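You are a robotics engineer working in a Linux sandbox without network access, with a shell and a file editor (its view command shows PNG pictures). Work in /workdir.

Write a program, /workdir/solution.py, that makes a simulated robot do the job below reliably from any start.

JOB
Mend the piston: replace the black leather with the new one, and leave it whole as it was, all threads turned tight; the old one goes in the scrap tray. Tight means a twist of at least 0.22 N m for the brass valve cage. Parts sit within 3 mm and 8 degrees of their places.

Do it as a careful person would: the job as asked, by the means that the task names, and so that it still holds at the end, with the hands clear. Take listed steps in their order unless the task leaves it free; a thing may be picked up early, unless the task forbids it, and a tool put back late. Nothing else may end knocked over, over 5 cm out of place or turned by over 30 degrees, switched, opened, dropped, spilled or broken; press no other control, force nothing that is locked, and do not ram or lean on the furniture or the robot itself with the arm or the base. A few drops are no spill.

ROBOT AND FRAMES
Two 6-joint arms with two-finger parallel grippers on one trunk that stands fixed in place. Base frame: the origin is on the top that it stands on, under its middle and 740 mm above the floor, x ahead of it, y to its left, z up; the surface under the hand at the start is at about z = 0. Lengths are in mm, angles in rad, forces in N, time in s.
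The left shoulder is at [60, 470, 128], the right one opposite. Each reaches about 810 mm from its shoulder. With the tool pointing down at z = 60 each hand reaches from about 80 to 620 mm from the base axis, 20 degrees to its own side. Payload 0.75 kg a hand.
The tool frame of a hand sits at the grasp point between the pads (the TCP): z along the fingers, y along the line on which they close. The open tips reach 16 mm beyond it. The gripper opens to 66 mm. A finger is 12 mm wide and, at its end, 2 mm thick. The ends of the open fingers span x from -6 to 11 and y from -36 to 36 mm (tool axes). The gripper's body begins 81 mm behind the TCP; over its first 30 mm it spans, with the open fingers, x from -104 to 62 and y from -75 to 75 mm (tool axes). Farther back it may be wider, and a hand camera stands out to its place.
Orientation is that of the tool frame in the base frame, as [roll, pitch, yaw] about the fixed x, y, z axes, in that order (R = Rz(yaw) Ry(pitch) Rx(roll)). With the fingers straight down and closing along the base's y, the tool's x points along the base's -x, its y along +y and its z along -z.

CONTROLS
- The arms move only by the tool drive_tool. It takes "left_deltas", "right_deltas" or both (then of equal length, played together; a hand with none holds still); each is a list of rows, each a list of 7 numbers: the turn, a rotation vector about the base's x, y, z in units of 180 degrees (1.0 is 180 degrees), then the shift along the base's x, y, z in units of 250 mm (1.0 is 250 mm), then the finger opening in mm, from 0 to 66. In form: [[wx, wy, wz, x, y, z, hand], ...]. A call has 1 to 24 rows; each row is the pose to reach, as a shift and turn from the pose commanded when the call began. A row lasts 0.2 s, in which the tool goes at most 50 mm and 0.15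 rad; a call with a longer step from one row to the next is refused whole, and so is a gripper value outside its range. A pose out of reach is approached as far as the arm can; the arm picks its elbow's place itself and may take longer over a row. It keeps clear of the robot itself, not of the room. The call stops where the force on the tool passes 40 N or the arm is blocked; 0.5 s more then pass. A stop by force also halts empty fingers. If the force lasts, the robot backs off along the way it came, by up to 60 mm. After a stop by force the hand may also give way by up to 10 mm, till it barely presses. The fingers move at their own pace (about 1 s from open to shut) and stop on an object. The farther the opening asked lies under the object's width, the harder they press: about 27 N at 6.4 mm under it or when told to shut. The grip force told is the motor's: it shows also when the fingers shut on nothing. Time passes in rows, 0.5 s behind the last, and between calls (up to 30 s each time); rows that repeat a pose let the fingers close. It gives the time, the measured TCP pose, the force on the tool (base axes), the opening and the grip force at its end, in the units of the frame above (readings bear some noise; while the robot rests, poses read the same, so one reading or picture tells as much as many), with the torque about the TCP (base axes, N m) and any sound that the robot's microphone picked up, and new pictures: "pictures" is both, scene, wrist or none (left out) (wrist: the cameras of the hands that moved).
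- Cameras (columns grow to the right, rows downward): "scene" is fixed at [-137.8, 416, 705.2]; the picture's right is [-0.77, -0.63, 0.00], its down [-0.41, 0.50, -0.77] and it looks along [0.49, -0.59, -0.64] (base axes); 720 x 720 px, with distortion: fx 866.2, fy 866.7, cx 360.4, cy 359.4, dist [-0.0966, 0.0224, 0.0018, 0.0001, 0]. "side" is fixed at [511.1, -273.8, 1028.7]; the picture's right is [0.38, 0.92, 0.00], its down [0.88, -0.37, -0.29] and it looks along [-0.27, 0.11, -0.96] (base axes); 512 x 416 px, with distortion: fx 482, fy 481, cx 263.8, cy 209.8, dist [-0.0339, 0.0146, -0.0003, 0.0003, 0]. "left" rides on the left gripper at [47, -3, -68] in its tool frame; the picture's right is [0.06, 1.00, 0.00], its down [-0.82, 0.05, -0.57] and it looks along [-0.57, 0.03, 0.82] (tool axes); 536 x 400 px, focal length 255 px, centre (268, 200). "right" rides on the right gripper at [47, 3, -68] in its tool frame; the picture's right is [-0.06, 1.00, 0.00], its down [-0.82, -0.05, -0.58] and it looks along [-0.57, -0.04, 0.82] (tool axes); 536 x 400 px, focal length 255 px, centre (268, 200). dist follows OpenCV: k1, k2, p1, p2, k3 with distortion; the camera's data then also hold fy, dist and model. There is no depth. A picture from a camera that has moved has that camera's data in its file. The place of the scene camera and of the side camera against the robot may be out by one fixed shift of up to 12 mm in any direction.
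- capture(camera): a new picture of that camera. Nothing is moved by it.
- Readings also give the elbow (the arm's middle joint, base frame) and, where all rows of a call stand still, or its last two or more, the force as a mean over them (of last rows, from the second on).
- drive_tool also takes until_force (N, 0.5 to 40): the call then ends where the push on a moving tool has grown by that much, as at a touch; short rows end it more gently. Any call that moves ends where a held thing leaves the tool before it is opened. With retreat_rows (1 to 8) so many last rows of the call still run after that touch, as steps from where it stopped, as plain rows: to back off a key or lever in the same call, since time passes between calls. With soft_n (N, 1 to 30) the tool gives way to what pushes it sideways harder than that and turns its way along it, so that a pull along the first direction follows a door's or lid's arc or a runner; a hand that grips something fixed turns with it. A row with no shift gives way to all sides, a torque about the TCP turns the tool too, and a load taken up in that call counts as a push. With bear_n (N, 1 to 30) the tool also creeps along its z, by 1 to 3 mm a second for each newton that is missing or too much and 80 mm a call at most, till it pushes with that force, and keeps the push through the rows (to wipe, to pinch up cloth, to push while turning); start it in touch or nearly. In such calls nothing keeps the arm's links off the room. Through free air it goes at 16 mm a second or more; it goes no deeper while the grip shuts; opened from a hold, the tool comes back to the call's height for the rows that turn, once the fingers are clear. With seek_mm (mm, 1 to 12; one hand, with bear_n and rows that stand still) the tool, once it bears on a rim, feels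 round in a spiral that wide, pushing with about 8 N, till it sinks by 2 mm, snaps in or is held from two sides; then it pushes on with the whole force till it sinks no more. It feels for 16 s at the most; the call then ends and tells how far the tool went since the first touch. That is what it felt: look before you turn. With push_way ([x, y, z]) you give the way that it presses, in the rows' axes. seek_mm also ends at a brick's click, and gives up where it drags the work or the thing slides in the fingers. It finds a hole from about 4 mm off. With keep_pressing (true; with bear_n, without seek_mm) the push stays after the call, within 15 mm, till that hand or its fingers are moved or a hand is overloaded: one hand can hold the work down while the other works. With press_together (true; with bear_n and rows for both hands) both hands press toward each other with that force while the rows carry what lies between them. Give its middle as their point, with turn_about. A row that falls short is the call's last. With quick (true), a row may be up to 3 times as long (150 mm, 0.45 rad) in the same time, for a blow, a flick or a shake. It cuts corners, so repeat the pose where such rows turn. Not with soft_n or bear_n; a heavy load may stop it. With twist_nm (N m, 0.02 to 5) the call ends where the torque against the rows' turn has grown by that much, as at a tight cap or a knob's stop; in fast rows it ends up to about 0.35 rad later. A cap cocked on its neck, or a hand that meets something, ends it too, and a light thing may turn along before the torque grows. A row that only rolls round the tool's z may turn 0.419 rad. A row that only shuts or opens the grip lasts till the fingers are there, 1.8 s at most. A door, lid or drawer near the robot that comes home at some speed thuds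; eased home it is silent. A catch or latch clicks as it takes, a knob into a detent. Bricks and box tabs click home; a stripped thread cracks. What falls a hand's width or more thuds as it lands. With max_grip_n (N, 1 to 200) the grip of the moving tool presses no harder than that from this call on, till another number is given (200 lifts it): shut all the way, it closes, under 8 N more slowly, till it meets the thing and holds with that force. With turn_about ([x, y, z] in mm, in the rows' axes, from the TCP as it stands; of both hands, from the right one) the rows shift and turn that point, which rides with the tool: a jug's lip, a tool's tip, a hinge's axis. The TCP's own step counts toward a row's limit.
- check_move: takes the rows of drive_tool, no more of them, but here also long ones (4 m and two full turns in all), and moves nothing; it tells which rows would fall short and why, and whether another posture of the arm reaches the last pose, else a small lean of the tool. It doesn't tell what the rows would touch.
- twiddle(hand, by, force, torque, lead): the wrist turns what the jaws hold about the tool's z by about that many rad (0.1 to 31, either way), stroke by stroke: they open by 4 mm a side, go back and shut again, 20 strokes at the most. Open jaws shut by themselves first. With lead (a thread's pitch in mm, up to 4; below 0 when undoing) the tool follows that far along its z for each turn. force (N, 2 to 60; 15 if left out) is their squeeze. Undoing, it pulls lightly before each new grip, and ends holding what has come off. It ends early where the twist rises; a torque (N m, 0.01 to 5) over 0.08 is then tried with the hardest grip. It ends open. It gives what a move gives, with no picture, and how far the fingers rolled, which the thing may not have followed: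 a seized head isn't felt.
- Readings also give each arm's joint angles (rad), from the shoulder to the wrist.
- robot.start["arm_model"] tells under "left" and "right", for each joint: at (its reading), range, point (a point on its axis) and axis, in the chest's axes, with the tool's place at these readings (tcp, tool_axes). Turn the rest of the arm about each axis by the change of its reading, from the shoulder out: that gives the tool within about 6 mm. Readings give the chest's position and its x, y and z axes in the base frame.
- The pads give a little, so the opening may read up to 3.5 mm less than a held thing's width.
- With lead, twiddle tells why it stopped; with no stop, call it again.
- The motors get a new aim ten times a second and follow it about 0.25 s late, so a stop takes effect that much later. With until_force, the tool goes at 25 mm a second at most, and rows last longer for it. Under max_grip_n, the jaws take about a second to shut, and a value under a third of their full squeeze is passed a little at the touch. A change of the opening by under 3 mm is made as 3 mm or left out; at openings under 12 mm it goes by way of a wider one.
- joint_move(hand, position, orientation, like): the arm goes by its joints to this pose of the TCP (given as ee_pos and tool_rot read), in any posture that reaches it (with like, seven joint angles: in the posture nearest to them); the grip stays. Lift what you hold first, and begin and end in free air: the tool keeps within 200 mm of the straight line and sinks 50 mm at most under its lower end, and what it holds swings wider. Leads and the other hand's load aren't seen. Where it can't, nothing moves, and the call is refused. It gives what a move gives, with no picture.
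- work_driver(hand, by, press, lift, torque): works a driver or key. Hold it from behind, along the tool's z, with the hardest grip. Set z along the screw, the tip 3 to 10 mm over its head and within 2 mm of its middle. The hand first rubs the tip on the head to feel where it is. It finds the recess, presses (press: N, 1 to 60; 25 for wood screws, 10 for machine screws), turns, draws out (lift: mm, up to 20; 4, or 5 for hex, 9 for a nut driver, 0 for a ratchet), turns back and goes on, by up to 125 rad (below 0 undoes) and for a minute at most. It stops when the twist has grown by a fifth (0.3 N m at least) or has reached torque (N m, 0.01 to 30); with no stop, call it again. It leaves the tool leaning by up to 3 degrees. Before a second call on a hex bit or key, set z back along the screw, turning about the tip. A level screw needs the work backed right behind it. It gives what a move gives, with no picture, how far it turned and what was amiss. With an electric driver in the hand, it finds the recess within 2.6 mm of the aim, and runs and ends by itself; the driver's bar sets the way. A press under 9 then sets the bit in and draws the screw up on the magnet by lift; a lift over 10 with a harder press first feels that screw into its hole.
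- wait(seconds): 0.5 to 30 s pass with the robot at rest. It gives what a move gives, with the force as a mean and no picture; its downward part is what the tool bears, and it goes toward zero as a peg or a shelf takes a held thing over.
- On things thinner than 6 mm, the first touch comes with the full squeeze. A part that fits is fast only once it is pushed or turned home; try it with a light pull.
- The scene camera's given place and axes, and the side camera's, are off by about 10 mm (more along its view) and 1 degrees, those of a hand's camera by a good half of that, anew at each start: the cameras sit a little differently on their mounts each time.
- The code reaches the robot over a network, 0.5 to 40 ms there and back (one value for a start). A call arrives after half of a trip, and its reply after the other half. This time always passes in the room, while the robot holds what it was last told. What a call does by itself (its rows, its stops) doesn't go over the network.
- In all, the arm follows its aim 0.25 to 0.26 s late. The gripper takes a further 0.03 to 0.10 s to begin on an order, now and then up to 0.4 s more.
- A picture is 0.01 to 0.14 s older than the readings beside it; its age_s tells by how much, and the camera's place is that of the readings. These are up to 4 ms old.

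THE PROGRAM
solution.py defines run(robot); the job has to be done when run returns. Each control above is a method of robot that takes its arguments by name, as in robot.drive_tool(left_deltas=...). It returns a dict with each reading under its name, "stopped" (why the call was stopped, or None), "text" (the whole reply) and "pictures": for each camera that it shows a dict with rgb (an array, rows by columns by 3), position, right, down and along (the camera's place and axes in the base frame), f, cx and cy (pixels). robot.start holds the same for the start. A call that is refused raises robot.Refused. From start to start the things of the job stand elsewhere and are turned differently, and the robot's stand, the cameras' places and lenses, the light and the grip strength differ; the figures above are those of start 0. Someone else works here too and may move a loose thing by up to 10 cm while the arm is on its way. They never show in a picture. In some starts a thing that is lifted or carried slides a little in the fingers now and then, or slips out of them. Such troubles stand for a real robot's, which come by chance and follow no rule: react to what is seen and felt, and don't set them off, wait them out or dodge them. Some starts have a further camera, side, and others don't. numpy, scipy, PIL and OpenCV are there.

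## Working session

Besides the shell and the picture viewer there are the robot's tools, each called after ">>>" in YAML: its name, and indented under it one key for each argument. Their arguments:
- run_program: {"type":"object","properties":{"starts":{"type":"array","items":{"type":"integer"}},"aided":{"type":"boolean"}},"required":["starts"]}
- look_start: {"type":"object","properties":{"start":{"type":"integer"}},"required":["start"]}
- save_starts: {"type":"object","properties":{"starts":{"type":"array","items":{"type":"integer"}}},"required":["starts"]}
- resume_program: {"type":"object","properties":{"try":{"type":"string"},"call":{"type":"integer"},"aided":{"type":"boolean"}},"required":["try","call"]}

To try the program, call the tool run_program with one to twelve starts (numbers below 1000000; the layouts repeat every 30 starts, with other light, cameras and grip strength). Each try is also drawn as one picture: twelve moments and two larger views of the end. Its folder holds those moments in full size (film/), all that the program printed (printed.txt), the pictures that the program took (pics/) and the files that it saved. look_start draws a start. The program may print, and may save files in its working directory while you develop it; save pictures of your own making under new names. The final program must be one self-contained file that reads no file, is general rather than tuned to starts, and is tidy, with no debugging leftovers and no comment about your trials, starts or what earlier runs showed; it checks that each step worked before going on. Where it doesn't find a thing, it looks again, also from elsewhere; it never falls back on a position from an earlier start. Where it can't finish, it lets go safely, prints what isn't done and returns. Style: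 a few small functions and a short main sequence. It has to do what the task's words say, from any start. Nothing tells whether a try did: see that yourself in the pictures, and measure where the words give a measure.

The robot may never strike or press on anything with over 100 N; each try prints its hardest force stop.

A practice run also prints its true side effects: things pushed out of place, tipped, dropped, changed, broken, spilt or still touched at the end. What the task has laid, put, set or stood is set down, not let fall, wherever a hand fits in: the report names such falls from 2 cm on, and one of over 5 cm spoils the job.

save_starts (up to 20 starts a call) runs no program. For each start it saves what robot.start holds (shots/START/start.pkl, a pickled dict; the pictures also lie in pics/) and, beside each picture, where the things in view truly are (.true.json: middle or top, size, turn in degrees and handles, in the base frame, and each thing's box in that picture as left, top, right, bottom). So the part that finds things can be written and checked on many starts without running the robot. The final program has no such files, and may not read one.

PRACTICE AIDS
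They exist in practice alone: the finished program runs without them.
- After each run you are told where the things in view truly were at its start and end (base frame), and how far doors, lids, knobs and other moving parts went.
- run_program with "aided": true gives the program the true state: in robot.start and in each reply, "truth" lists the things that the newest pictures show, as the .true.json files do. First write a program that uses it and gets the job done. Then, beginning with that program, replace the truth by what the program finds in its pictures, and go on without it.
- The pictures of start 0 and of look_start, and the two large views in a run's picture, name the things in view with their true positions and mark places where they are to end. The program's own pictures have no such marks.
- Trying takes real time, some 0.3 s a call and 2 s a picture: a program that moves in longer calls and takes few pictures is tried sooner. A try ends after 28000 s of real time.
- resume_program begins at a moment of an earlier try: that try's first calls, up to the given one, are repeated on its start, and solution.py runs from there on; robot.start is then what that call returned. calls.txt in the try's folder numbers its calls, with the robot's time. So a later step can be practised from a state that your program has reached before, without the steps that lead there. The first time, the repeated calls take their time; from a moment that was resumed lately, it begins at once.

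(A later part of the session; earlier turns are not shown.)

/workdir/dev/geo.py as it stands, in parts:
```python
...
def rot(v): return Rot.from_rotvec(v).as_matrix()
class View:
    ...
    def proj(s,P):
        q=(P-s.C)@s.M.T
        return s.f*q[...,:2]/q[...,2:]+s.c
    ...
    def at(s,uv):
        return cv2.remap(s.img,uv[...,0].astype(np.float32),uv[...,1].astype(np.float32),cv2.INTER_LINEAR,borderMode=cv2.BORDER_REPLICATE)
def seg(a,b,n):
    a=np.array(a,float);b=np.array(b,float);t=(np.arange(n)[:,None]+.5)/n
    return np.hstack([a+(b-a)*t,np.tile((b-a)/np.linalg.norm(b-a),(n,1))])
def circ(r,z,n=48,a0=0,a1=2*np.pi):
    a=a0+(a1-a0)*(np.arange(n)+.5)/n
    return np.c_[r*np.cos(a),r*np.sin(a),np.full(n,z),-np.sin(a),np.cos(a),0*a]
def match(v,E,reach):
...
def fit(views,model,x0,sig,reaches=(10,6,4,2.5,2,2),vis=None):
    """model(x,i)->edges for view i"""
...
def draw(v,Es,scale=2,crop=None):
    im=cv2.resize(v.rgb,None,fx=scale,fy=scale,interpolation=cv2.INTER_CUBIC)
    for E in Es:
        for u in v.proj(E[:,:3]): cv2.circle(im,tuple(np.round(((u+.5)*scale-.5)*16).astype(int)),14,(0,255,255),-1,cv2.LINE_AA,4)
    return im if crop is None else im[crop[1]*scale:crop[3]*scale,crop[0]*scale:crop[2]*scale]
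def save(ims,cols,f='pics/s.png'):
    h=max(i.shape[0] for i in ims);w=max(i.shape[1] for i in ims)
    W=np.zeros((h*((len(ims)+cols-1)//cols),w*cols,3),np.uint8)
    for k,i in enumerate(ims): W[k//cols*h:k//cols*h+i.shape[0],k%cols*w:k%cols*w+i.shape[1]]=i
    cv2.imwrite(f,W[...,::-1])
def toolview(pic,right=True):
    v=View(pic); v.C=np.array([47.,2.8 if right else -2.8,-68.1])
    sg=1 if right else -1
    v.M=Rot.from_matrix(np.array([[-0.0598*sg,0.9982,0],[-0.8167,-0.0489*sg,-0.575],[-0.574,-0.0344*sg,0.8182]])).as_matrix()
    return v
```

View /workdir/pics/s.png

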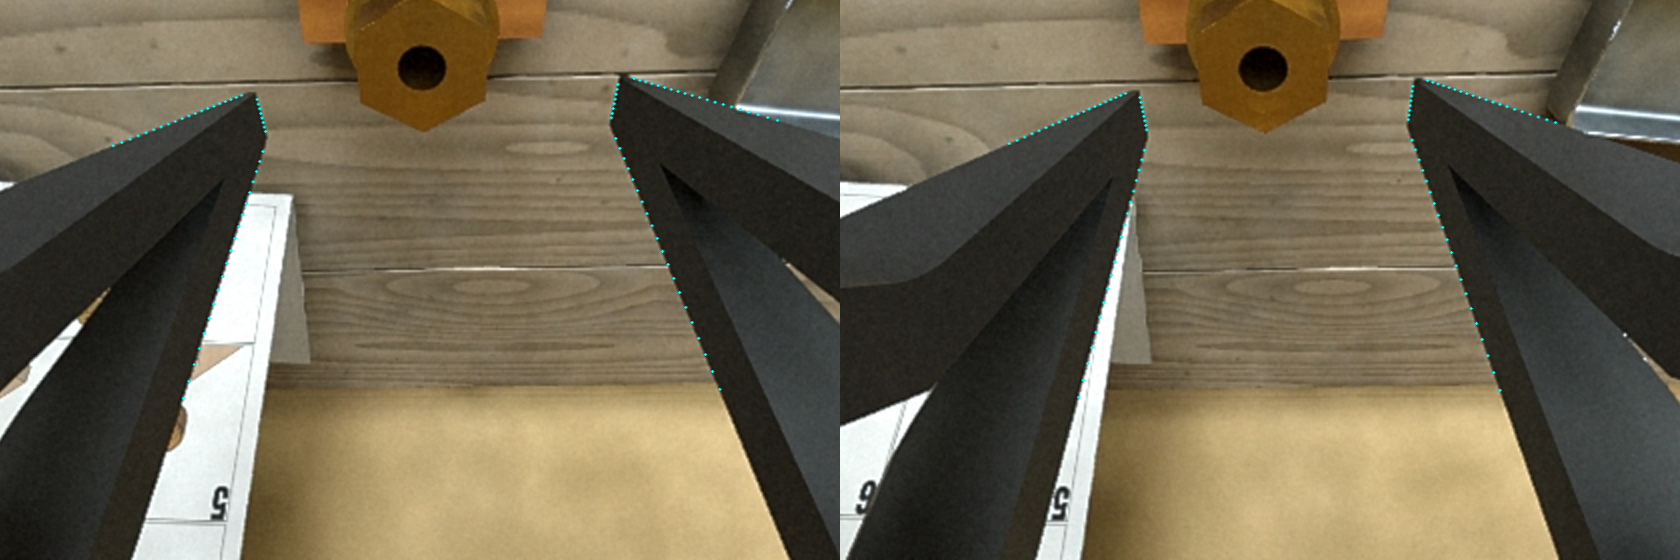

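```bash
cd /workdir; cat > dev/fing2.py <<'EOF'
import sys; sys.path.insert(0,'dev')
from geo import *
def fingers(p,w):
    xa,ya,ux,uy,ix,iy=p; E=[]
    for s in(-1,1):
        A=np.array([xa,s*(w/2+ya),16]);B=np.array([-xa,s*w/2,16]);A0=np.array([xa,s*w/2,16])
        E+=[seg(A+np.array([ux,s*uy,-1])*1,A+np.array([ux,s*uy,-1])*25,20)[::-s]*[1,1,1,-s,-s,-s],seg(A0+[-1,0,0],B+[1,0,0],8)*[1,1,1,s,s,s],seg(B+np.array([ix,s*iy,-1])*2,B+np.array([ix,s*iy,-1])*45,20)*[1,1,1,s,s,s]]
    return np.vstack(E)
p0=np.array([5.015,1.276,0.2,0.454,-0.361,0.102])
def coarse(v,E):
    uv=v.proj(E[:,:3]); t=v.proj(E[:,:3]+0.1*E[:,3:])-uv; t/=np.linalg.norm(t,axis=1)[:,None]; n=np.c_[-t[:,1],t[:,0]]
    g=np.stack(np.meshgrid(np.arange(-16,16.1,1),np.arange(-16,16.1,1),np.arange(-34,30,2.)),-1).reshape(-1,3)@v.M
    best=[]
    for G in np.array_split(g,4):
        u=v.proj(E[None,::2,:3]+G[:,None])
        d=(v.at(u+2.5*n[::2])-v.at(u-2.5*n[::2])).mean(2)
        best.append(np.clip(d,-0.3,0.6).mean(1))
    best=np.concatenate(best); return g[best.argmax()],best.max()
def place(E,x):
    E=E.copy(); E[:,:3]=(E[:,:3]-[0,0,16])@rot(x[3:6]).T+[0,0,16]+x[:3]; return E
X=[];V=[];ims=[]
for s in range(30):
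    d=pickle.load(open(f'shots/{s}/start.pkl','rb'))
    for h in('left','right'):
        v=toolview(d['pictures'][h],h=='right'); E=fingers(p0,66)
        t,sc=coarse(v,E)
        x,r=fit([v],lambda x,i:place(E,x),[*t,0,0,0],np.array([5,5,5,.01,.01,.01]),reaches=(5,3,2,2))
        X.append(x);V.append(v)
        if s<10 or s==20: print(s,h,'%.2f'%sc,v.M@x[:3],np.degrees(x[3:]),'%.2f'%np.abs(r).mean())
X=np.array(X); print(X.mean(0),np.degrees(X[:,3:].mean(0)),X.std(0),np.degrees(X[:,3:].std(0)))
print(np.sort([ (v.M@x[:3])[2] for v,x in zip(V,X)]))
n=14
def model(x,i): return place(fingers(x[:6],66),x[6+6*i:12+6*i])
x0=np.r_[p0,(X[:n]*[1,1,1,0,0,0]).ravel()]
x,r=fit(V[:n],model,x0,np.r_[1,1,.2,.2,.2,.2,np.tile([5,5,5,.01,.01,.01],n)],reaches=(4,3,2,2)); np.set_printoptions(precision=3);print(x[:6],np.abs(r).mean(),np.degrees(x[6:].reshape(-1,6)[:,3:].mean(0)),np.degrees(x[6:].reshape(-1,6)[:,3:].std(0)))
EOF
python3 dev/fing2.py
```

```text
0 left 0.41 [-3.06 -8.51 -0.38] [0.04 0.36 0.4 ] 0.10
0 right 0.52 [ 3.51  0.34 -0.67] [-0.79 -0.11  0.27] 0.12
1 left 0.50 [ 4.93  3.94 -2.83] [0.51 0.91 0.43] 0.12
1 right 0.55 [-2.41 -7.1  -5.91] [0.18 0.59 0.42] 0.14
2 left 0.43 [-1.9  -8.8   3.73] [-0.05  0.82  0.3 ] 0.15
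2 right 0.56 [-0.02 -5.18 -2.37] [-0.39  0.82 -0.29] 0.11
3 left 0.55 [ 5.91 -2.87 -1.84] [0.24 0.37 0.2 ] 0.08
3 right 0.57 [ 2.14 -2.52 -0.88] [-0.71 -0.08 -0.11] 0.14
4 left 0.48 [ 3.51 -7.01  9.17] [0.56 0.04 0.66] 0.11
4 right 0.44 [ 5.65 -3.12  8.31] [-0.06 -0.41 -0.71] 0.11
5 left 0.44 [ 0.73 -6.11 -2.82] [-0.46  0.71  0.41] 0.18
5 right 0.57 [ 0.62 -5.   11.87] [-0.03  0.   -0.02] 0.10
6 left 0.40 [ 1.58 -2.5  -2.64] [ 0.26  0.13 -0.38] 0.15
6 right 0.56 [-5.81  0.95 -0.25] [-1.05 -0.14 -0.67] 0.12
7 left 0.58 [-0.36 -2.54 -0.47] [ 0.82 -0.05  0.41] 0.10
7 right 0.57 [ 2.22 -5.39  4.31] [-0.25  0.45 -0.1 ] 0.17
8 left 0.42 [-1.2  -8.58 -8.25] [ 0.51 -0.45  0.68] 0.12
8 right 0.57 [-3.82 -8.21  2.42] [-0.13  0.12  0.15] 0.10
9 left 0.54 [ 0.17 -3.57 -8.39] [ 0.11 -0.13  0.39] 0.10
9 right 0.54 [ 2.88 -3.74 -7.35] [-0.   -0.04 -0.51] 0.12
20 left 0.53 [  2.81  -9.7  -25.87] [ 0.12 -0.13 -0.03] 0.34
20 right 0.50 [-2.98 -6.32  3.01] [ 0.2   0.42 -0.06] 0.16
[ 3.6  -0.11  0.67  0.    0.    0.  ] [0.04 0.16 0.12] [4.85 3.39 5.98 0.01 0.01 0.01] [0.47 0.35 0.51]
[-25.87 -15.44 -14.54 -12.52 -11.48 -11.    -9.87  -9.8   -8.39  -8.25  -8.03  -7.35  -6.32  -5.91  -4.78  -4.62  -4.43  -3.74  -3.34  -2.87  -2.83  -2.82  -2.81  -2.64  -2.45  -2.37  -1.84  -1.62
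  -0.98  -0.88  -0.67  -0.47  -0.38  -0.25  -0.08   0.03   0.3    0.69   0.91   0.91   1.21   2.3    2.34   2.42   2.45   2.59   2.83   3.01   3.73   3.98   4.31   4.53   6.42   7.13   8.31   9.17
   9.39   9.79  10.76  11.87]
[ 4.962  1.662  0.199  0.436 -0.353  0.095] 0.11726313748543578 [-0.144 -0.006  0.05 ] [0.414 0.418 0.399]
```

```bash
cd /workdir; cat > dev/blk.py <<'EOF'
import sys; sys.path.insert(0,'dev')
from geo import *
def poly(P,n): return np.vstack([seg(P[i-1],P[i],n) for i in range(len(P))])
L=pickle.load(open('runs/003_start0/log.pkl','rb'))
idx=[1,2,3,4,5,6,7]
V=[View(L[i]['pic']) for i in idx]
for v,i in zip(V,idx): v.C=v.C-L[i]['R']@[-3.3,3.6,-1]
P=np.array([295,-120,0.])
def shape(p):
    a,b,h,af,rh,ri=p
    top=poly([(a,b,h),(-a,b,h),(-a,-b,h),(a,-b,h)],24)
    hexa=poly([(af/np.sqrt(3)*np.cos(k*np.pi/3),af/np.sqrt(3)*np.sin(k*np.pi/3),160.8) for k in range(6)],6)
    return np.vstack([top,hexa,circ(rh,160.8,20),circ(28,86,48),circ(ri,86,48)])
def place(E,x):
    R=rot(x[3:6]); return np.c_[(E[:,:3]-[0,0,100])@R.T+[0,0,100]+P+x[:3],E[:,3:]@R.T]
def model(x,i): return place(shape(x[:6]),x[6+6*i:12+6*i])
def vis(x,i,E):
    v=V[i]; Q=E[:,:3]; t=np.linspace(0.01,0.8,100)[None,:,None]
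    S=Q[:,None]+(v.C-Q)[:,None]*t-P-x[6+6*i:9+6*i]; r=np.hypot(S[...,0],S[...,1]); z=S[...,2]
    return ~(((r<23.5)&(z<143))|((r<19)&(z<159.5))|((r<29)&(z<84)&(z>36))).any(1)
x0=np.r_[50,65,32,32,5.5,25,np.zeros(6*len(V))]
x,r=fit(V,model,x0,np.r_[5,5,5,2,2,2,np.tile([5,5,5,.03,.03,.03],len(V))],reaches=(14,10,6,4,3,2,2),vis=vis)
print(x[:6],np.abs(r).mean()); X=x[6:].reshape(-1,6); print(np.c_[X[:,:3],np.degrees(X[:,3:])])
save([draw(v,[model(x,i)[vis(x,i,model(x,i))]],3,(150,0,390,220)) for i,v in enumerate(V) if i in(1,2,3,4)],2)
EOF
python3 dev/blk.py
```

```text
[44.47 59.93 28.83 31.08  5.67 25.75] 0.18277625202797282
[[ 2.08 -0.81  0.65  0.01 -0.44 -2.15]
 [ 1.12 -0.33  0.33  0.02  0.24 -2.14]
 [ 1.75 -0.13  0.54  0.01 -0.39 -2.05]
 [ 2.07 -1.79  0.49 -0.66 -0.87 -2.13]
 [ 2.36 -0.9   0.55 -0.24 -0.86 -2.21]
 [ 1.18 -0.32  0.41 -0.05 -0.05 -2.04]
 [ 0.77  0.07  0.43 -0.35  0.21 -2.14]]
```

View /workdir/pics/s.png

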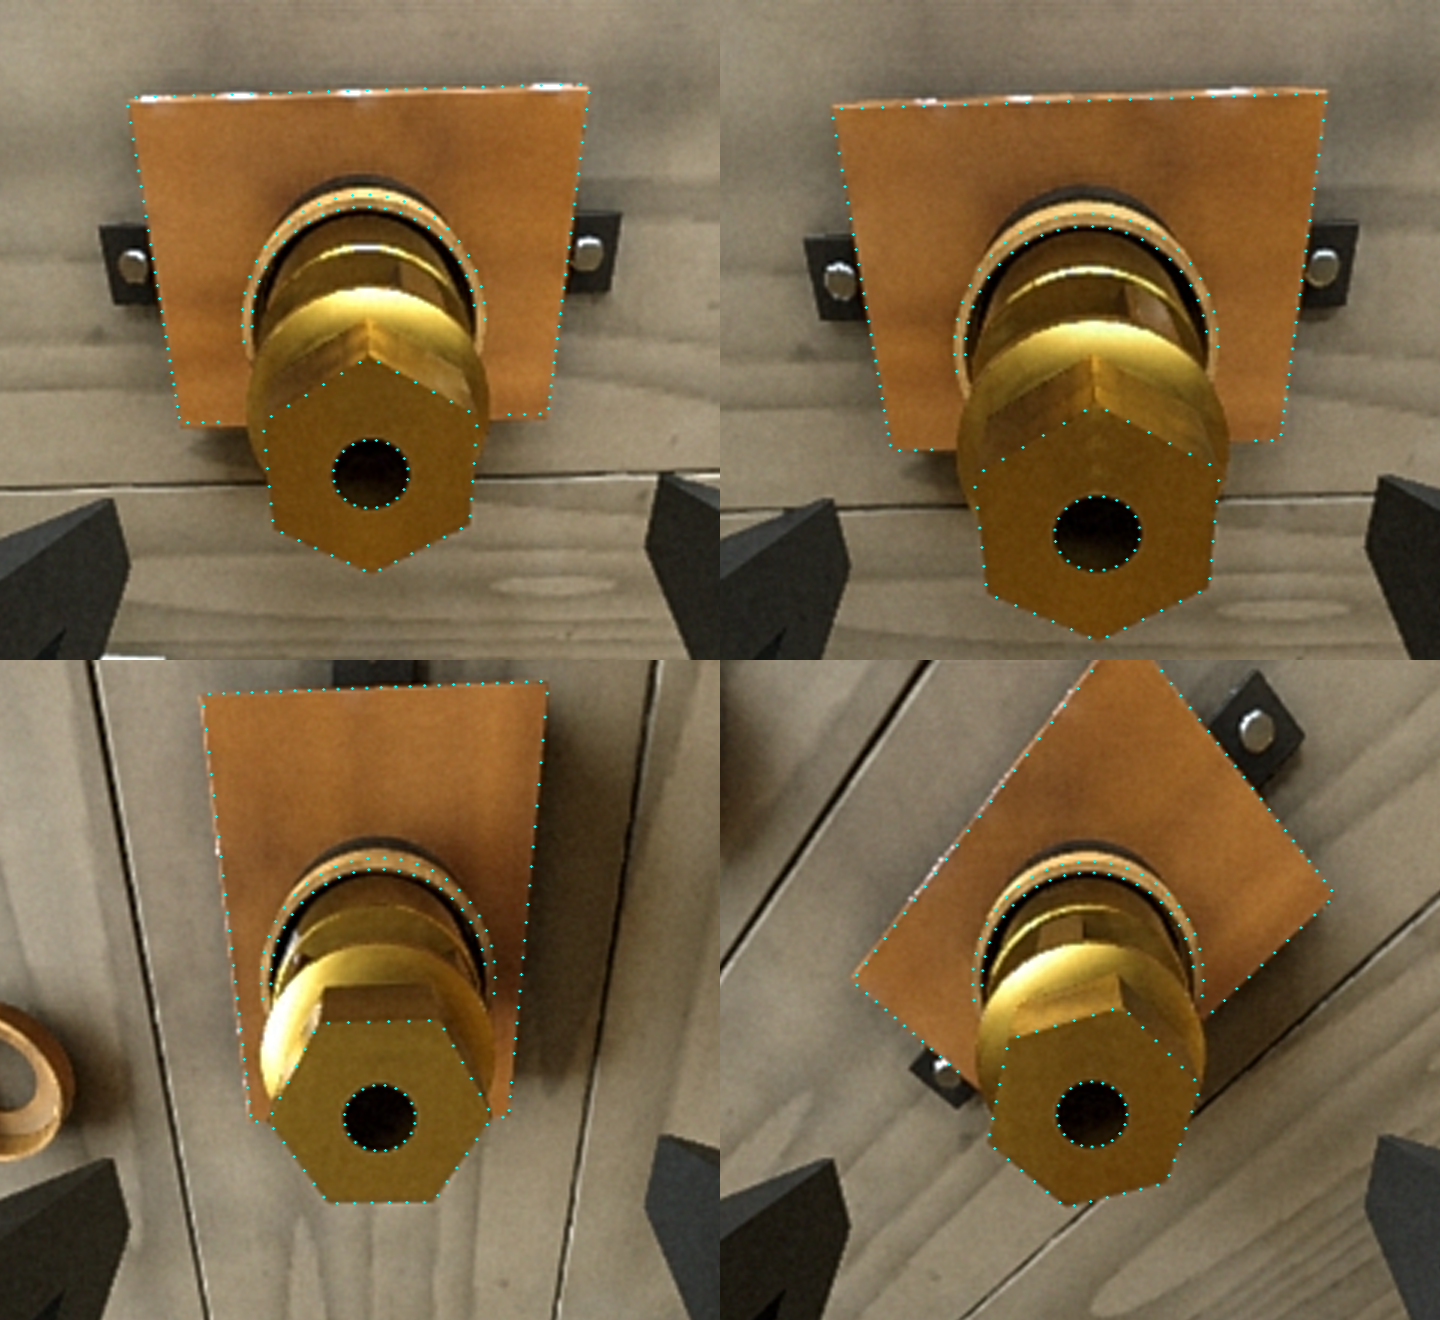

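```bash
cd /workdir; cat > dev/blk2.py <<'EOF'
import sys; sys.path.insert(0,'dev')
from geo import *
src=open('dev/fing2.py').read().split("X=[];V=[]")[0]; exec(src)
p0=np.array([4.96,1.66,0.199,0.436,-0.353,0.095])
def poly(P,n): return np.vstack([seg(P[i-1],P[i],n) for i in range(len(P))])
def shape(p):
    a,b,h,af,rh,ri=p
    top=poly([(a,b,h),(-a,b,h),(-a,-b,h),(a,-b,h)],24)
    hexa=poly([(af/np.sqrt(3)*np.cos(k*np.pi/3),af/np.sqrt(3)*np.sin(k*np.pi/3),160.8) for k in range(6)],6)
    return np.vstack([top,hexa,circ(rh,160.8,20),circ(ri,86,48)])
def place2(E,x):
    R=rot(x[3:6]); return np.c_[(E[:,:3]-[0,0,160])@R.T+[0,0,160]+P+x[:3],E[:,3:]@R.T]
S0=shape([44.8,59.8,30,31.2,5.7,25.6])
for st in map(int,sys.argv[1:]):
    L=pickle.load(open(f'runs/009_start{st}/log.pkl','rb'))
    P=np.array([t['centre'] for t in L[3]['truth'] if t['name']=='piston body'][0]);P[2]=0
    tv=toolview(L[3]['pic']);E=fingers(p0,66);t,sc=coarse(tv,E)
    xf,r=fit([tv],lambda x,i:place(E,x),[*t,0,0,0],np.array([5,5,5,.004,.004,.004]),reaches=(5,3,2,2))
    Rm=rot(xf[3:]); C=Rm.T@(tv.C-[0,0,16]-xf[:3])+[3.3,0,16]; M=tv.M@Rm
    print('start',st,P,'cam',C,np.degrees(xf[3:]))
    prev=None
    for i,l in enumerate(L):
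        if l['tag'] not in('high','yaw','fric'):continue
        v=View(l['pic']); v.C=l['p']+l['R']@C; v.M=M@l['R'].T
        def vis(x,i,E):
            Q=E[:,:3]; t=np.linspace(0.01,0.8,100)[None,:,None]
            S=Q[:,None]+(v.C-Q)[:,None]*t-P-x[:3]; r=np.hypot(S[...,0],S[...,1]); z=S[...,2]
            return ~(((r<23.5)&(z<143))|((r<19)&(z<154))|((r<29)&(z<80)&(z>36))).any(1)
        best=None
        rng=np.random.default_rng(0)
        for k in range(25 if prev is None else 3):
            x0=(np.zeros(6) if prev is None else prev)+(k>0)*rng.normal(size=6)*np.array([4,4,3,.04,.04,.04])*(1 if prev is None else .3)
            x,r=fit([v],lambda x,i:place2(S0,x),x0,np.array([5,5,5,.03,.03,.03]),reaches=(10,6,4,3,2,2),vis=vis)
            tt,n,w=match(v,place2(S0,x),2); sc=(w*np.exp(-((v.proj(place2(S0,x)[:,:3])-tt)**2).sum(1))).mean()
            if best is None or sc>best[0]: best=(sc,x)
        prev=x=best[1]
        print('  ',l['tag'],'z %.0f yaw %4.0f'%(l['p'][2],Rot.from_matrix(l['R']@np.diag([-1,1,-1])).as_euler('zyx',degrees=True)[0]),x[:3],np.degrees(x[3:]),'%.2f'%best[0])
EOF
python3 dev/blk2.py 1 4 > /tmp/a.txt & python3 dev/blk2.py 6 11 3 > /tmp/b.txt; wait; cat /tmp/a.txt; grep -v fric /tmp/b.txt
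```

```text
start 1 [ 295. -120.    0.] cam [ 41.41   4.16 -67.37] [0.19 0.23 0.4 ]
   high z 263 yaw    1 [ 3.44 -0.49  0.58] [-0.45 -0.83 -0.4 ] 0.78
   yaw z 183 yaw   -0 [1.75 0.99 0.57] [-0.58 -0.94 -0.35] 0.66
   yaw z 184 yaw  -60 [1.28 0.88 0.77] [-0.13 -0.88 -0.24] 0.57
   yaw z 181 yaw   60 [1.47 1.16 0.77] [-0.55 -1.36 -0.36] 0.55
   yaw z 184 yaw  120 [1.64 1.14 0.63] [-0.52 -1.39 -0.63] 0.60
   yaw z 184 yaw   -1 [1.58 0.93 0.81] [-0.47 -0.59 -0.3 ] 0.74
   fric z 229 yaw    0 [2.46 0.19 0.6 ] [-0.52 -0.91 -0.56] 0.73
   fric z 243 yaw    1 [2.41 0.17 0.75] [-0.48 -0.92 -0.54] 0.74
   fric z 235 yaw    1 [2.36 0.25 0.67] [-0.46 -0.91 -0.48] 0.75
   fric z 229 yaw   -0 [2.35 0.1  0.18] [-0.48 -0.89 -0.47] 0.73
   fric z 239 yaw    2 [ 2.71 -0.06  0.33] [-0.64 -0.93 -0.53] 0.75
   fric z 266 yaw   -0 [ 2.68 -0.21  0.26] [-0.55 -0.79 -0.69] 0.75
   fric z 234 yaw    0 [2.47 0.13 0.29] [-0.54 -0.98 -0.47] 0.73
   fric z 204 yaw   -0 [1.78 0.6  0.7 ] [-0.52 -0.58 -0.49] 0.78
   fric z 232 yaw   -0 [2.36 0.17 0.81] [-0.48 -0.91 -0.55] 0.72
start 4 [345. -70.   0.] cam [ 51.79  -2.13 -77.16] [-0.05 -0.72 -0.61]
   high z 257 yaw    1 [ 3.06 -4.98 -1.1 ] [-1.96  0.29  3.74] 0.78
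   yaw z 185 yaw    0 [ 3.03 -4.73 -0.43] [-1.99  0.87  3.85] 0.73
   yaw z 182 yaw  -60 [ 2.85 -4.87 -0.65] [-1.62  0.41  3.78] 0.71
   yaw z 178 yaw   60 [ 3.14 -4.27 -0.27] [-2.   -0.12  3.77] 0.63
   yaw z 185 yaw  120 [ 3.06 -4.39 -0.68] [-1.75 -0.26  3.96] 0.63
   yaw z 177 yaw   -0 [ 3.18 -4.5  -0.34] [-2.03  0.91  3.91] 0.77
   fric z 234 yaw    0 [ 2.79 -6.24 -0.43] [-2.05  0.81  3.92] 0.79
   fric z 235 yaw    0 [ 3.07 -5.61  0.38] [-1.89  0.77  3.67] 0.79
   fric z 223 yaw    1 [ 3.21 -5.43 -0.13] [-1.91  0.97  3.79] 0.78
   fric z 218 yaw   -1 [ 2.82 -5.07 -0.32] [-2.03  0.99  3.86] 0.75
   fric z 234 yaw    2 [ 2.5  -5.04 -0.3 ] [-1.84  0.24  3.84] 0.77
   fric z 261 yaw   -0 [ 2.53 -6.7   0.39] [-1.95  0.74  3.7 ] 0.82
   fric z 222 yaw   -0 [ 2.71 -5.69 -0.01] [-1.99  0.78  3.75] 0.78
   fric z 192 yaw   -0 [ 3.37 -4.88 -0.54] [-1.93  0.89  3.89] 0.77
   fric z 233 yaw   -0 [ 2.91 -5.93 -0.03] [-1.97  0.78  3.84] 0.78
start 6 [ 345. -170.    0.] cam [ 49.91  10.36 -67.6 ] [-0.89 -0.47 -0.56]
   high z 260 yaw    1 [ 4.77 -2.94 -0.69] [-2.   -1.07  2.07] 0.76
   yaw z 184 yaw    0 [ 2.75 -1.48 -0.53] [-2.03 -1.06  2.48] 0.69
   yaw z 182 yaw  -60 [ 2.45 -1.2  -0.42] [-1.65 -1.22  2.51] 0.66
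   yaw z 183 yaw   60 [ 2.64 -1.3  -0.57] [-2.36 -1.29  2.37] 0.62
   yaw z 185 yaw  120 [ 2.26 -1.31 -0.34] [-2.3  -1.45  2.19] 0.63
   yaw z 183 yaw   -0 [ 2.84 -1.33 -0.67] [-2.  -0.5  2.5] 0.73
start 11 [ 195. -120.    0.] cam [ 40.24   3.47 -57.63] [-0.28 -0.06 -0.02]
   high z 263 yaw    0 [ 3.09 -1.17 -0.51] [-1.03 -1.1  -0.97] 0.76
   yaw z 181 yaw   -0 [ 1.6   0.89 -1.02] [-1.07 -1.18 -0.68] 0.66
   yaw z 184 yaw  -60 [ 1.23  0.45 -0.94] [-0.95 -1.15 -0.66] 0.57
   yaw z 185 yaw   60 [ 1.41  1.04 -0.98] [-1.04 -1.52 -0.75] 0.55
   yaw z 185 yaw  120 [ 1.08  1.   -0.84] [-0.89 -1.21 -0.59] 0.57
   yaw z 184 yaw   -0 [ 1.52  0.79 -0.89] [-1.03 -0.81 -0.64] 0.74
start 3 [245. -70.   0.] cam [ 47.37   1.44 -69.29] [-0.76 -0.36  0.08]
   high z 259 yaw    1 [-6.24 10.38 -4.19] [ 2.1   0.94 -3.  ] 0.70
   yaw z 184 yaw    0 [-5.17  7.29 -2.34] [ 2.22  1.11 -3.46] 0.67
   yaw z 182 yaw  -60 [-5.55  6.65 -1.59] [ 3.11  1.34 -3.24] 0.54
   yaw z 178 yaw   60 [-5.59  7.76 -2.34] [ 1.92  0.42 -3.77] 0.64
   yaw z 187 yaw  120 [-6.29  7.85 -1.37] [ 2.5   0.25 -3.48] 0.66
   yaw z 182 yaw   -1 [-5.36  7.47 -2.46] [ 2.47  1.07 -3.67] 0.68
```

```bash
cd /workdir; ls; ls dev runs; cat dev/lib0.py dev/geo.py
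```

```text
dev
pics
runs
shots
solution.py
start0
dev:
blk.py
blk2.py
e1.py
e2.py
e3.py
e4.py
e5.py
e6.py
fing.py
fing2.py
fric.py
geo.py
lib0.py
sheet.py

runs:
003_start0
004_start0
005_start0
006_start0
007_start0
008_start0
009_start0
009_start1
009_start11
009_start15
009_start20
009_start3
009_start4
009_start6
import numpy as np, cv2, pickle, json, os, time
from scipy.spatial.transform import Rotation as Rot
np.set_printoptions(precision=2, suppress=True, linewidth=200)
DOWN = np.diag([-1.,1.,-1.])
def Rz(a): return Rot.from_rotvec([0,0,a]).as_matrix()
def Ry(a): return Rot.from_rotvec([0,a,0]).as_matrix()
def Rx(a): return Rot.from_rotvec([a,0,0]).as_matrix()
LOG=[];MOV=[]
class Arm:
    def __init__(s, robot, hand):
        s.r=robot; s.h=hand; s.grip=66.; s.take(robot.start)
        s.grip = 66. if s.last[hand+'_finger_force']<3 else 0.
    def take(s, rep):
        s.last=rep
        s.p=np.array(rep[s.h+'_ee_pos'],float)
        s.R=Rot.from_euler('xyz',rep[s.h+'_tool_rot']).as_matrix()
        s.F=np.array(rep[s.h+'_contact_force']); s.T=np.array(rep[s.h+'_torque']); s.w=rep[s.h+'_grip_width']
        s.q=np.array(rep[s.h+'_joint angles'])
        return rep
    def show(s,tag=''):
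        e=Rot.from_matrix(s.R@DOWN.T).as_euler('zyx',degrees=True)
        print(tag,'t=%.1f'%s.last['time_s'],'p',s.p,'yaw,py,rx',e,'F',s.F,'T',s.T,'w',s.w,'ff',s.last[s.h+'_finger_force'],'stop',s.last['stopped'])
    def delta(s,dp=(0,0,0),rv=(0,0,0),grip=None,step=30,hold=0,n=None,**kw):
        dp=np.array(dp,float); rv=np.array(rv,float)
        if grip is not None: s.grip=grip
        if n is None: n=int(max(1,np.ceil(np.linalg.norm(dp)/step),np.ceil(np.linalg.norm(rv)/0.14)))
        rows=[[*(rv*(i+1)/n/np.pi),*(dp*(i+1)/n/250),s.grip] for i in range(n)]
        rows+= [rows[-1]]*hold
        rows=[[float(x) for x in r] for r in rows]
        kw.setdefault('pictures','none')
        rep=s.take(s.r.drive_tool(**{s.h+'_deltas':rows},**kw))
        MOV.append(dict(h=s.h,dp=dp,rv=rv,n=n,p=s.p,R=s.R,q=s.q,F=s.F,T=s.T,stop=rep['stopped'],t=rep['time_s']))
        return rep
    def goto(s,p,R=None,it=2,**kw):
        for i in range(it):
            rv=np.zeros(3) if R is None else Rot.from_matrix(R@s.R.T).as_rotvec()
            dp=np.array(p)-s.p
            if i and np.linalg.norm(dp)<0.5 and np.linalg.norm(rv)<0.005: break
            s.delta(dp,rv,**kw)
    def snap(s,tag,cam=None):
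        rep=s.r.capture(camera=cam or s.h)
        pic=rep['pictures'][cam or s.h]
        LOG.append(dict(tag=tag,cam=cam or s.h,pic=pic,p=s.p.copy(),R=s.R.copy(),w=s.w,q=s.q.copy(),truth=rep.get('truth')))
        pickle.dump(LOG,open('log.pkl','wb'))
        return rep
def things(rep):
    t=rep['truth']
    return t['things'] if isinstance(t,dict) else t
def pt(rep,names=None):
    for t in things(rep):
        if 'centre' in t and 'leaflet' not in t['name'] and 'tray' not in t['name'] and (names is None or any(n in t['name'] for n in names)): print('     ',t['name'],t['centre'],t['yaw'],t['tilt'],t['foot_top_z'])
def Y(d): return Rz(np.radians(d))@DOWN
import numpy as np, cv2, pickle
from scipy.spatial.transform import Rotation as Rot
from scipy.optimize import least_squares
np.set_printoptions(precision=2, suppress=True, linewidth=200)
def rot(v): return Rot.from_rotvec(v).as_matrix()
class View:
    def __init__(s,pic):
        s.rgb=pic['rgb']; s.C=np.array(pic['position'],float)
        s.M=Rot.from_matrix(np.array([pic['right'],pic['down'],pic['along']])).as_matrix()
        s.f=pic['f']; s.c=np.array([pic['cx'],pic['cy']])-0.5
        s.img=cv2.GaussianBlur(np.log(s.rgb.astype(np.float32)+15),(0,0),0.7)
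    def proj(s,P):
        q=(P-s.C)@s.M.T
        return s.f*q[...,:2]/q[...,2:]+s.c
    def ray(s,uv):
        uv=np.array(uv,float); d=np.concatenate([(uv-s.c)/s.f,np.ones(uv.shape[:-1]+(1,))],-1)
        return d@s.M
    def at(s,uv):
        return cv2.remap(s.img,uv[...,0].astype(np.float32),uv[...,1].astype(np.float32),cv2.INTER_LINEAR,borderMode=cv2.BORDER_REPLICATE)
def seg(a,b,n):
    a=np.array(a,float);b=np.array(b,float);t=(np.arange(n)[:,None]+.5)/n
    return np.hstack([a+(b-a)*t,np.tile((b-a)/np.linalg.norm(b-a),(n,1))])
def circ(r,z,n=48,a0=0,a1=2*np.pi):
    a=a0+(a1-a0)*(np.arange(n)+.5)/n
    return np.c_[r*np.cos(a),r*np.sin(a),np.full(n,z),-np.sin(a),np.cos(a),0*a]
def match(v,E,reach):
    uv=v.proj(E[:,:3]); t=v.proj(E[:,:3]+0.1*E[:,3:])-uv; t/=np.linalg.norm(t,axis=1)[:,None]+1e-9
    n=np.c_[-t[:,1],t[:,0]]
    s=np.arange(-reach-1,reach+1.01,0.5)
    pr=sum(v.at(uv[:,None]+s[None,:,None]*n[:,None]+k*t[:,None]) for k in(-1,0,1))/3
    g=np.linalg.norm(pr[:,2:]-pr[:,:-2],axis=2); s=s[1:-1]
    peak=(g[:,1:-1]>=g[:,2:])&(g[:,1:-1]>=g[:,:-2])
    sc=peak*np.minimum(g[:,1:-1],0.25)*np.exp(-0.5*(s[1:-1]/(0.7*reach))**2)
    i=sc.argmax(1)+1; k=np.arange(len(E))
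    a,b,c=g[k,i-1],g[k,i],g[k,i+1]
    d=s[i]+0.25*(a-c)/np.minimum(a-2*b+c,-1e-6)
    ins=(uv[:,0]>2)&(uv[:,0]<533)&(uv[:,1]>2)&(uv[:,1]<397)
    w=np.clip(b/0.15,0,1)*(sc.max(1)>0.01)*ins
    return uv+d[:,None]*n,n,w
def fit(views,model,x0,sig,reaches=(10,6,4,2.5,2,2),vis=None):
    """model(x,i)->edges for view i"""
    x=np.array(x0,float); x0=x.copy()
    for reach in reaches:
        Ms=[]
        for i,v in enumerate(views):
            E=model(x,i); m=list(match(v,E,reach))
            if vis: m[2]=m[2]*vis(x,i,E)
            Ms.append(m)
        def res(x): return np.concatenate([w*((v.proj(model(x,i)[:,:3])-t)*n).sum(1) for i,(v,(t,n,w)) in enumerate(zip(views,Ms))]+[(x-x0)/sig*0.3])
        r=least_squares(res,x,loss='soft_l1' if reach>5 else 'cauchy',f_scale=reach/5,max_nfev=12,x_scale=sig); x=r.x
    return x,r.fun
def draw(v,Es,scale=2,crop=None):
    im=cv2.resize(v.rgb,None,fx=scale,fy=scale,interpolation=cv2.INTER_CUBIC)
    for E in Es:
        for u in v.proj(E[:,:3]): cv2.circle(im,tuple(np.round(((u+.5)*scale-.5)*16).astype(int)),14,(0,255,255),-1,cv2.LINE_AA,4)
    return im if crop is None else im[crop[1]*scale:crop[3]*scale,crop[0]*scale:crop[2]*scale]
def save(ims,cols,f='pics/s.png'):
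    h=max(i.shape[0] for i in ims);w=max(i.shape[1] for i in ims)
    W=np.zeros((h*((len(ims)+cols-1)//cols),w*cols,3),np.uint8)
    for k,i in enumerate(ims): W[k//cols*h:k//cols*h+i.shape[0],k%cols*w:k%cols*w+i.shape[1]]=i
    cv2.imwrite(f,W[...,::-1])
def toolview(pic,right=True):
    v=View(pic); v.C=np.array([47.,2.8 if right else -2.8,-68.1])
    sg=1 if right else -1
    v.M=Rot.from_matrix(np.array([[-0.0598*sg,0.9982,0],[-0.8167,-0.0489*sg,-0.575],[-0.574,-0.0344*sg,0.8182]])).as_matrix()
    return v
```

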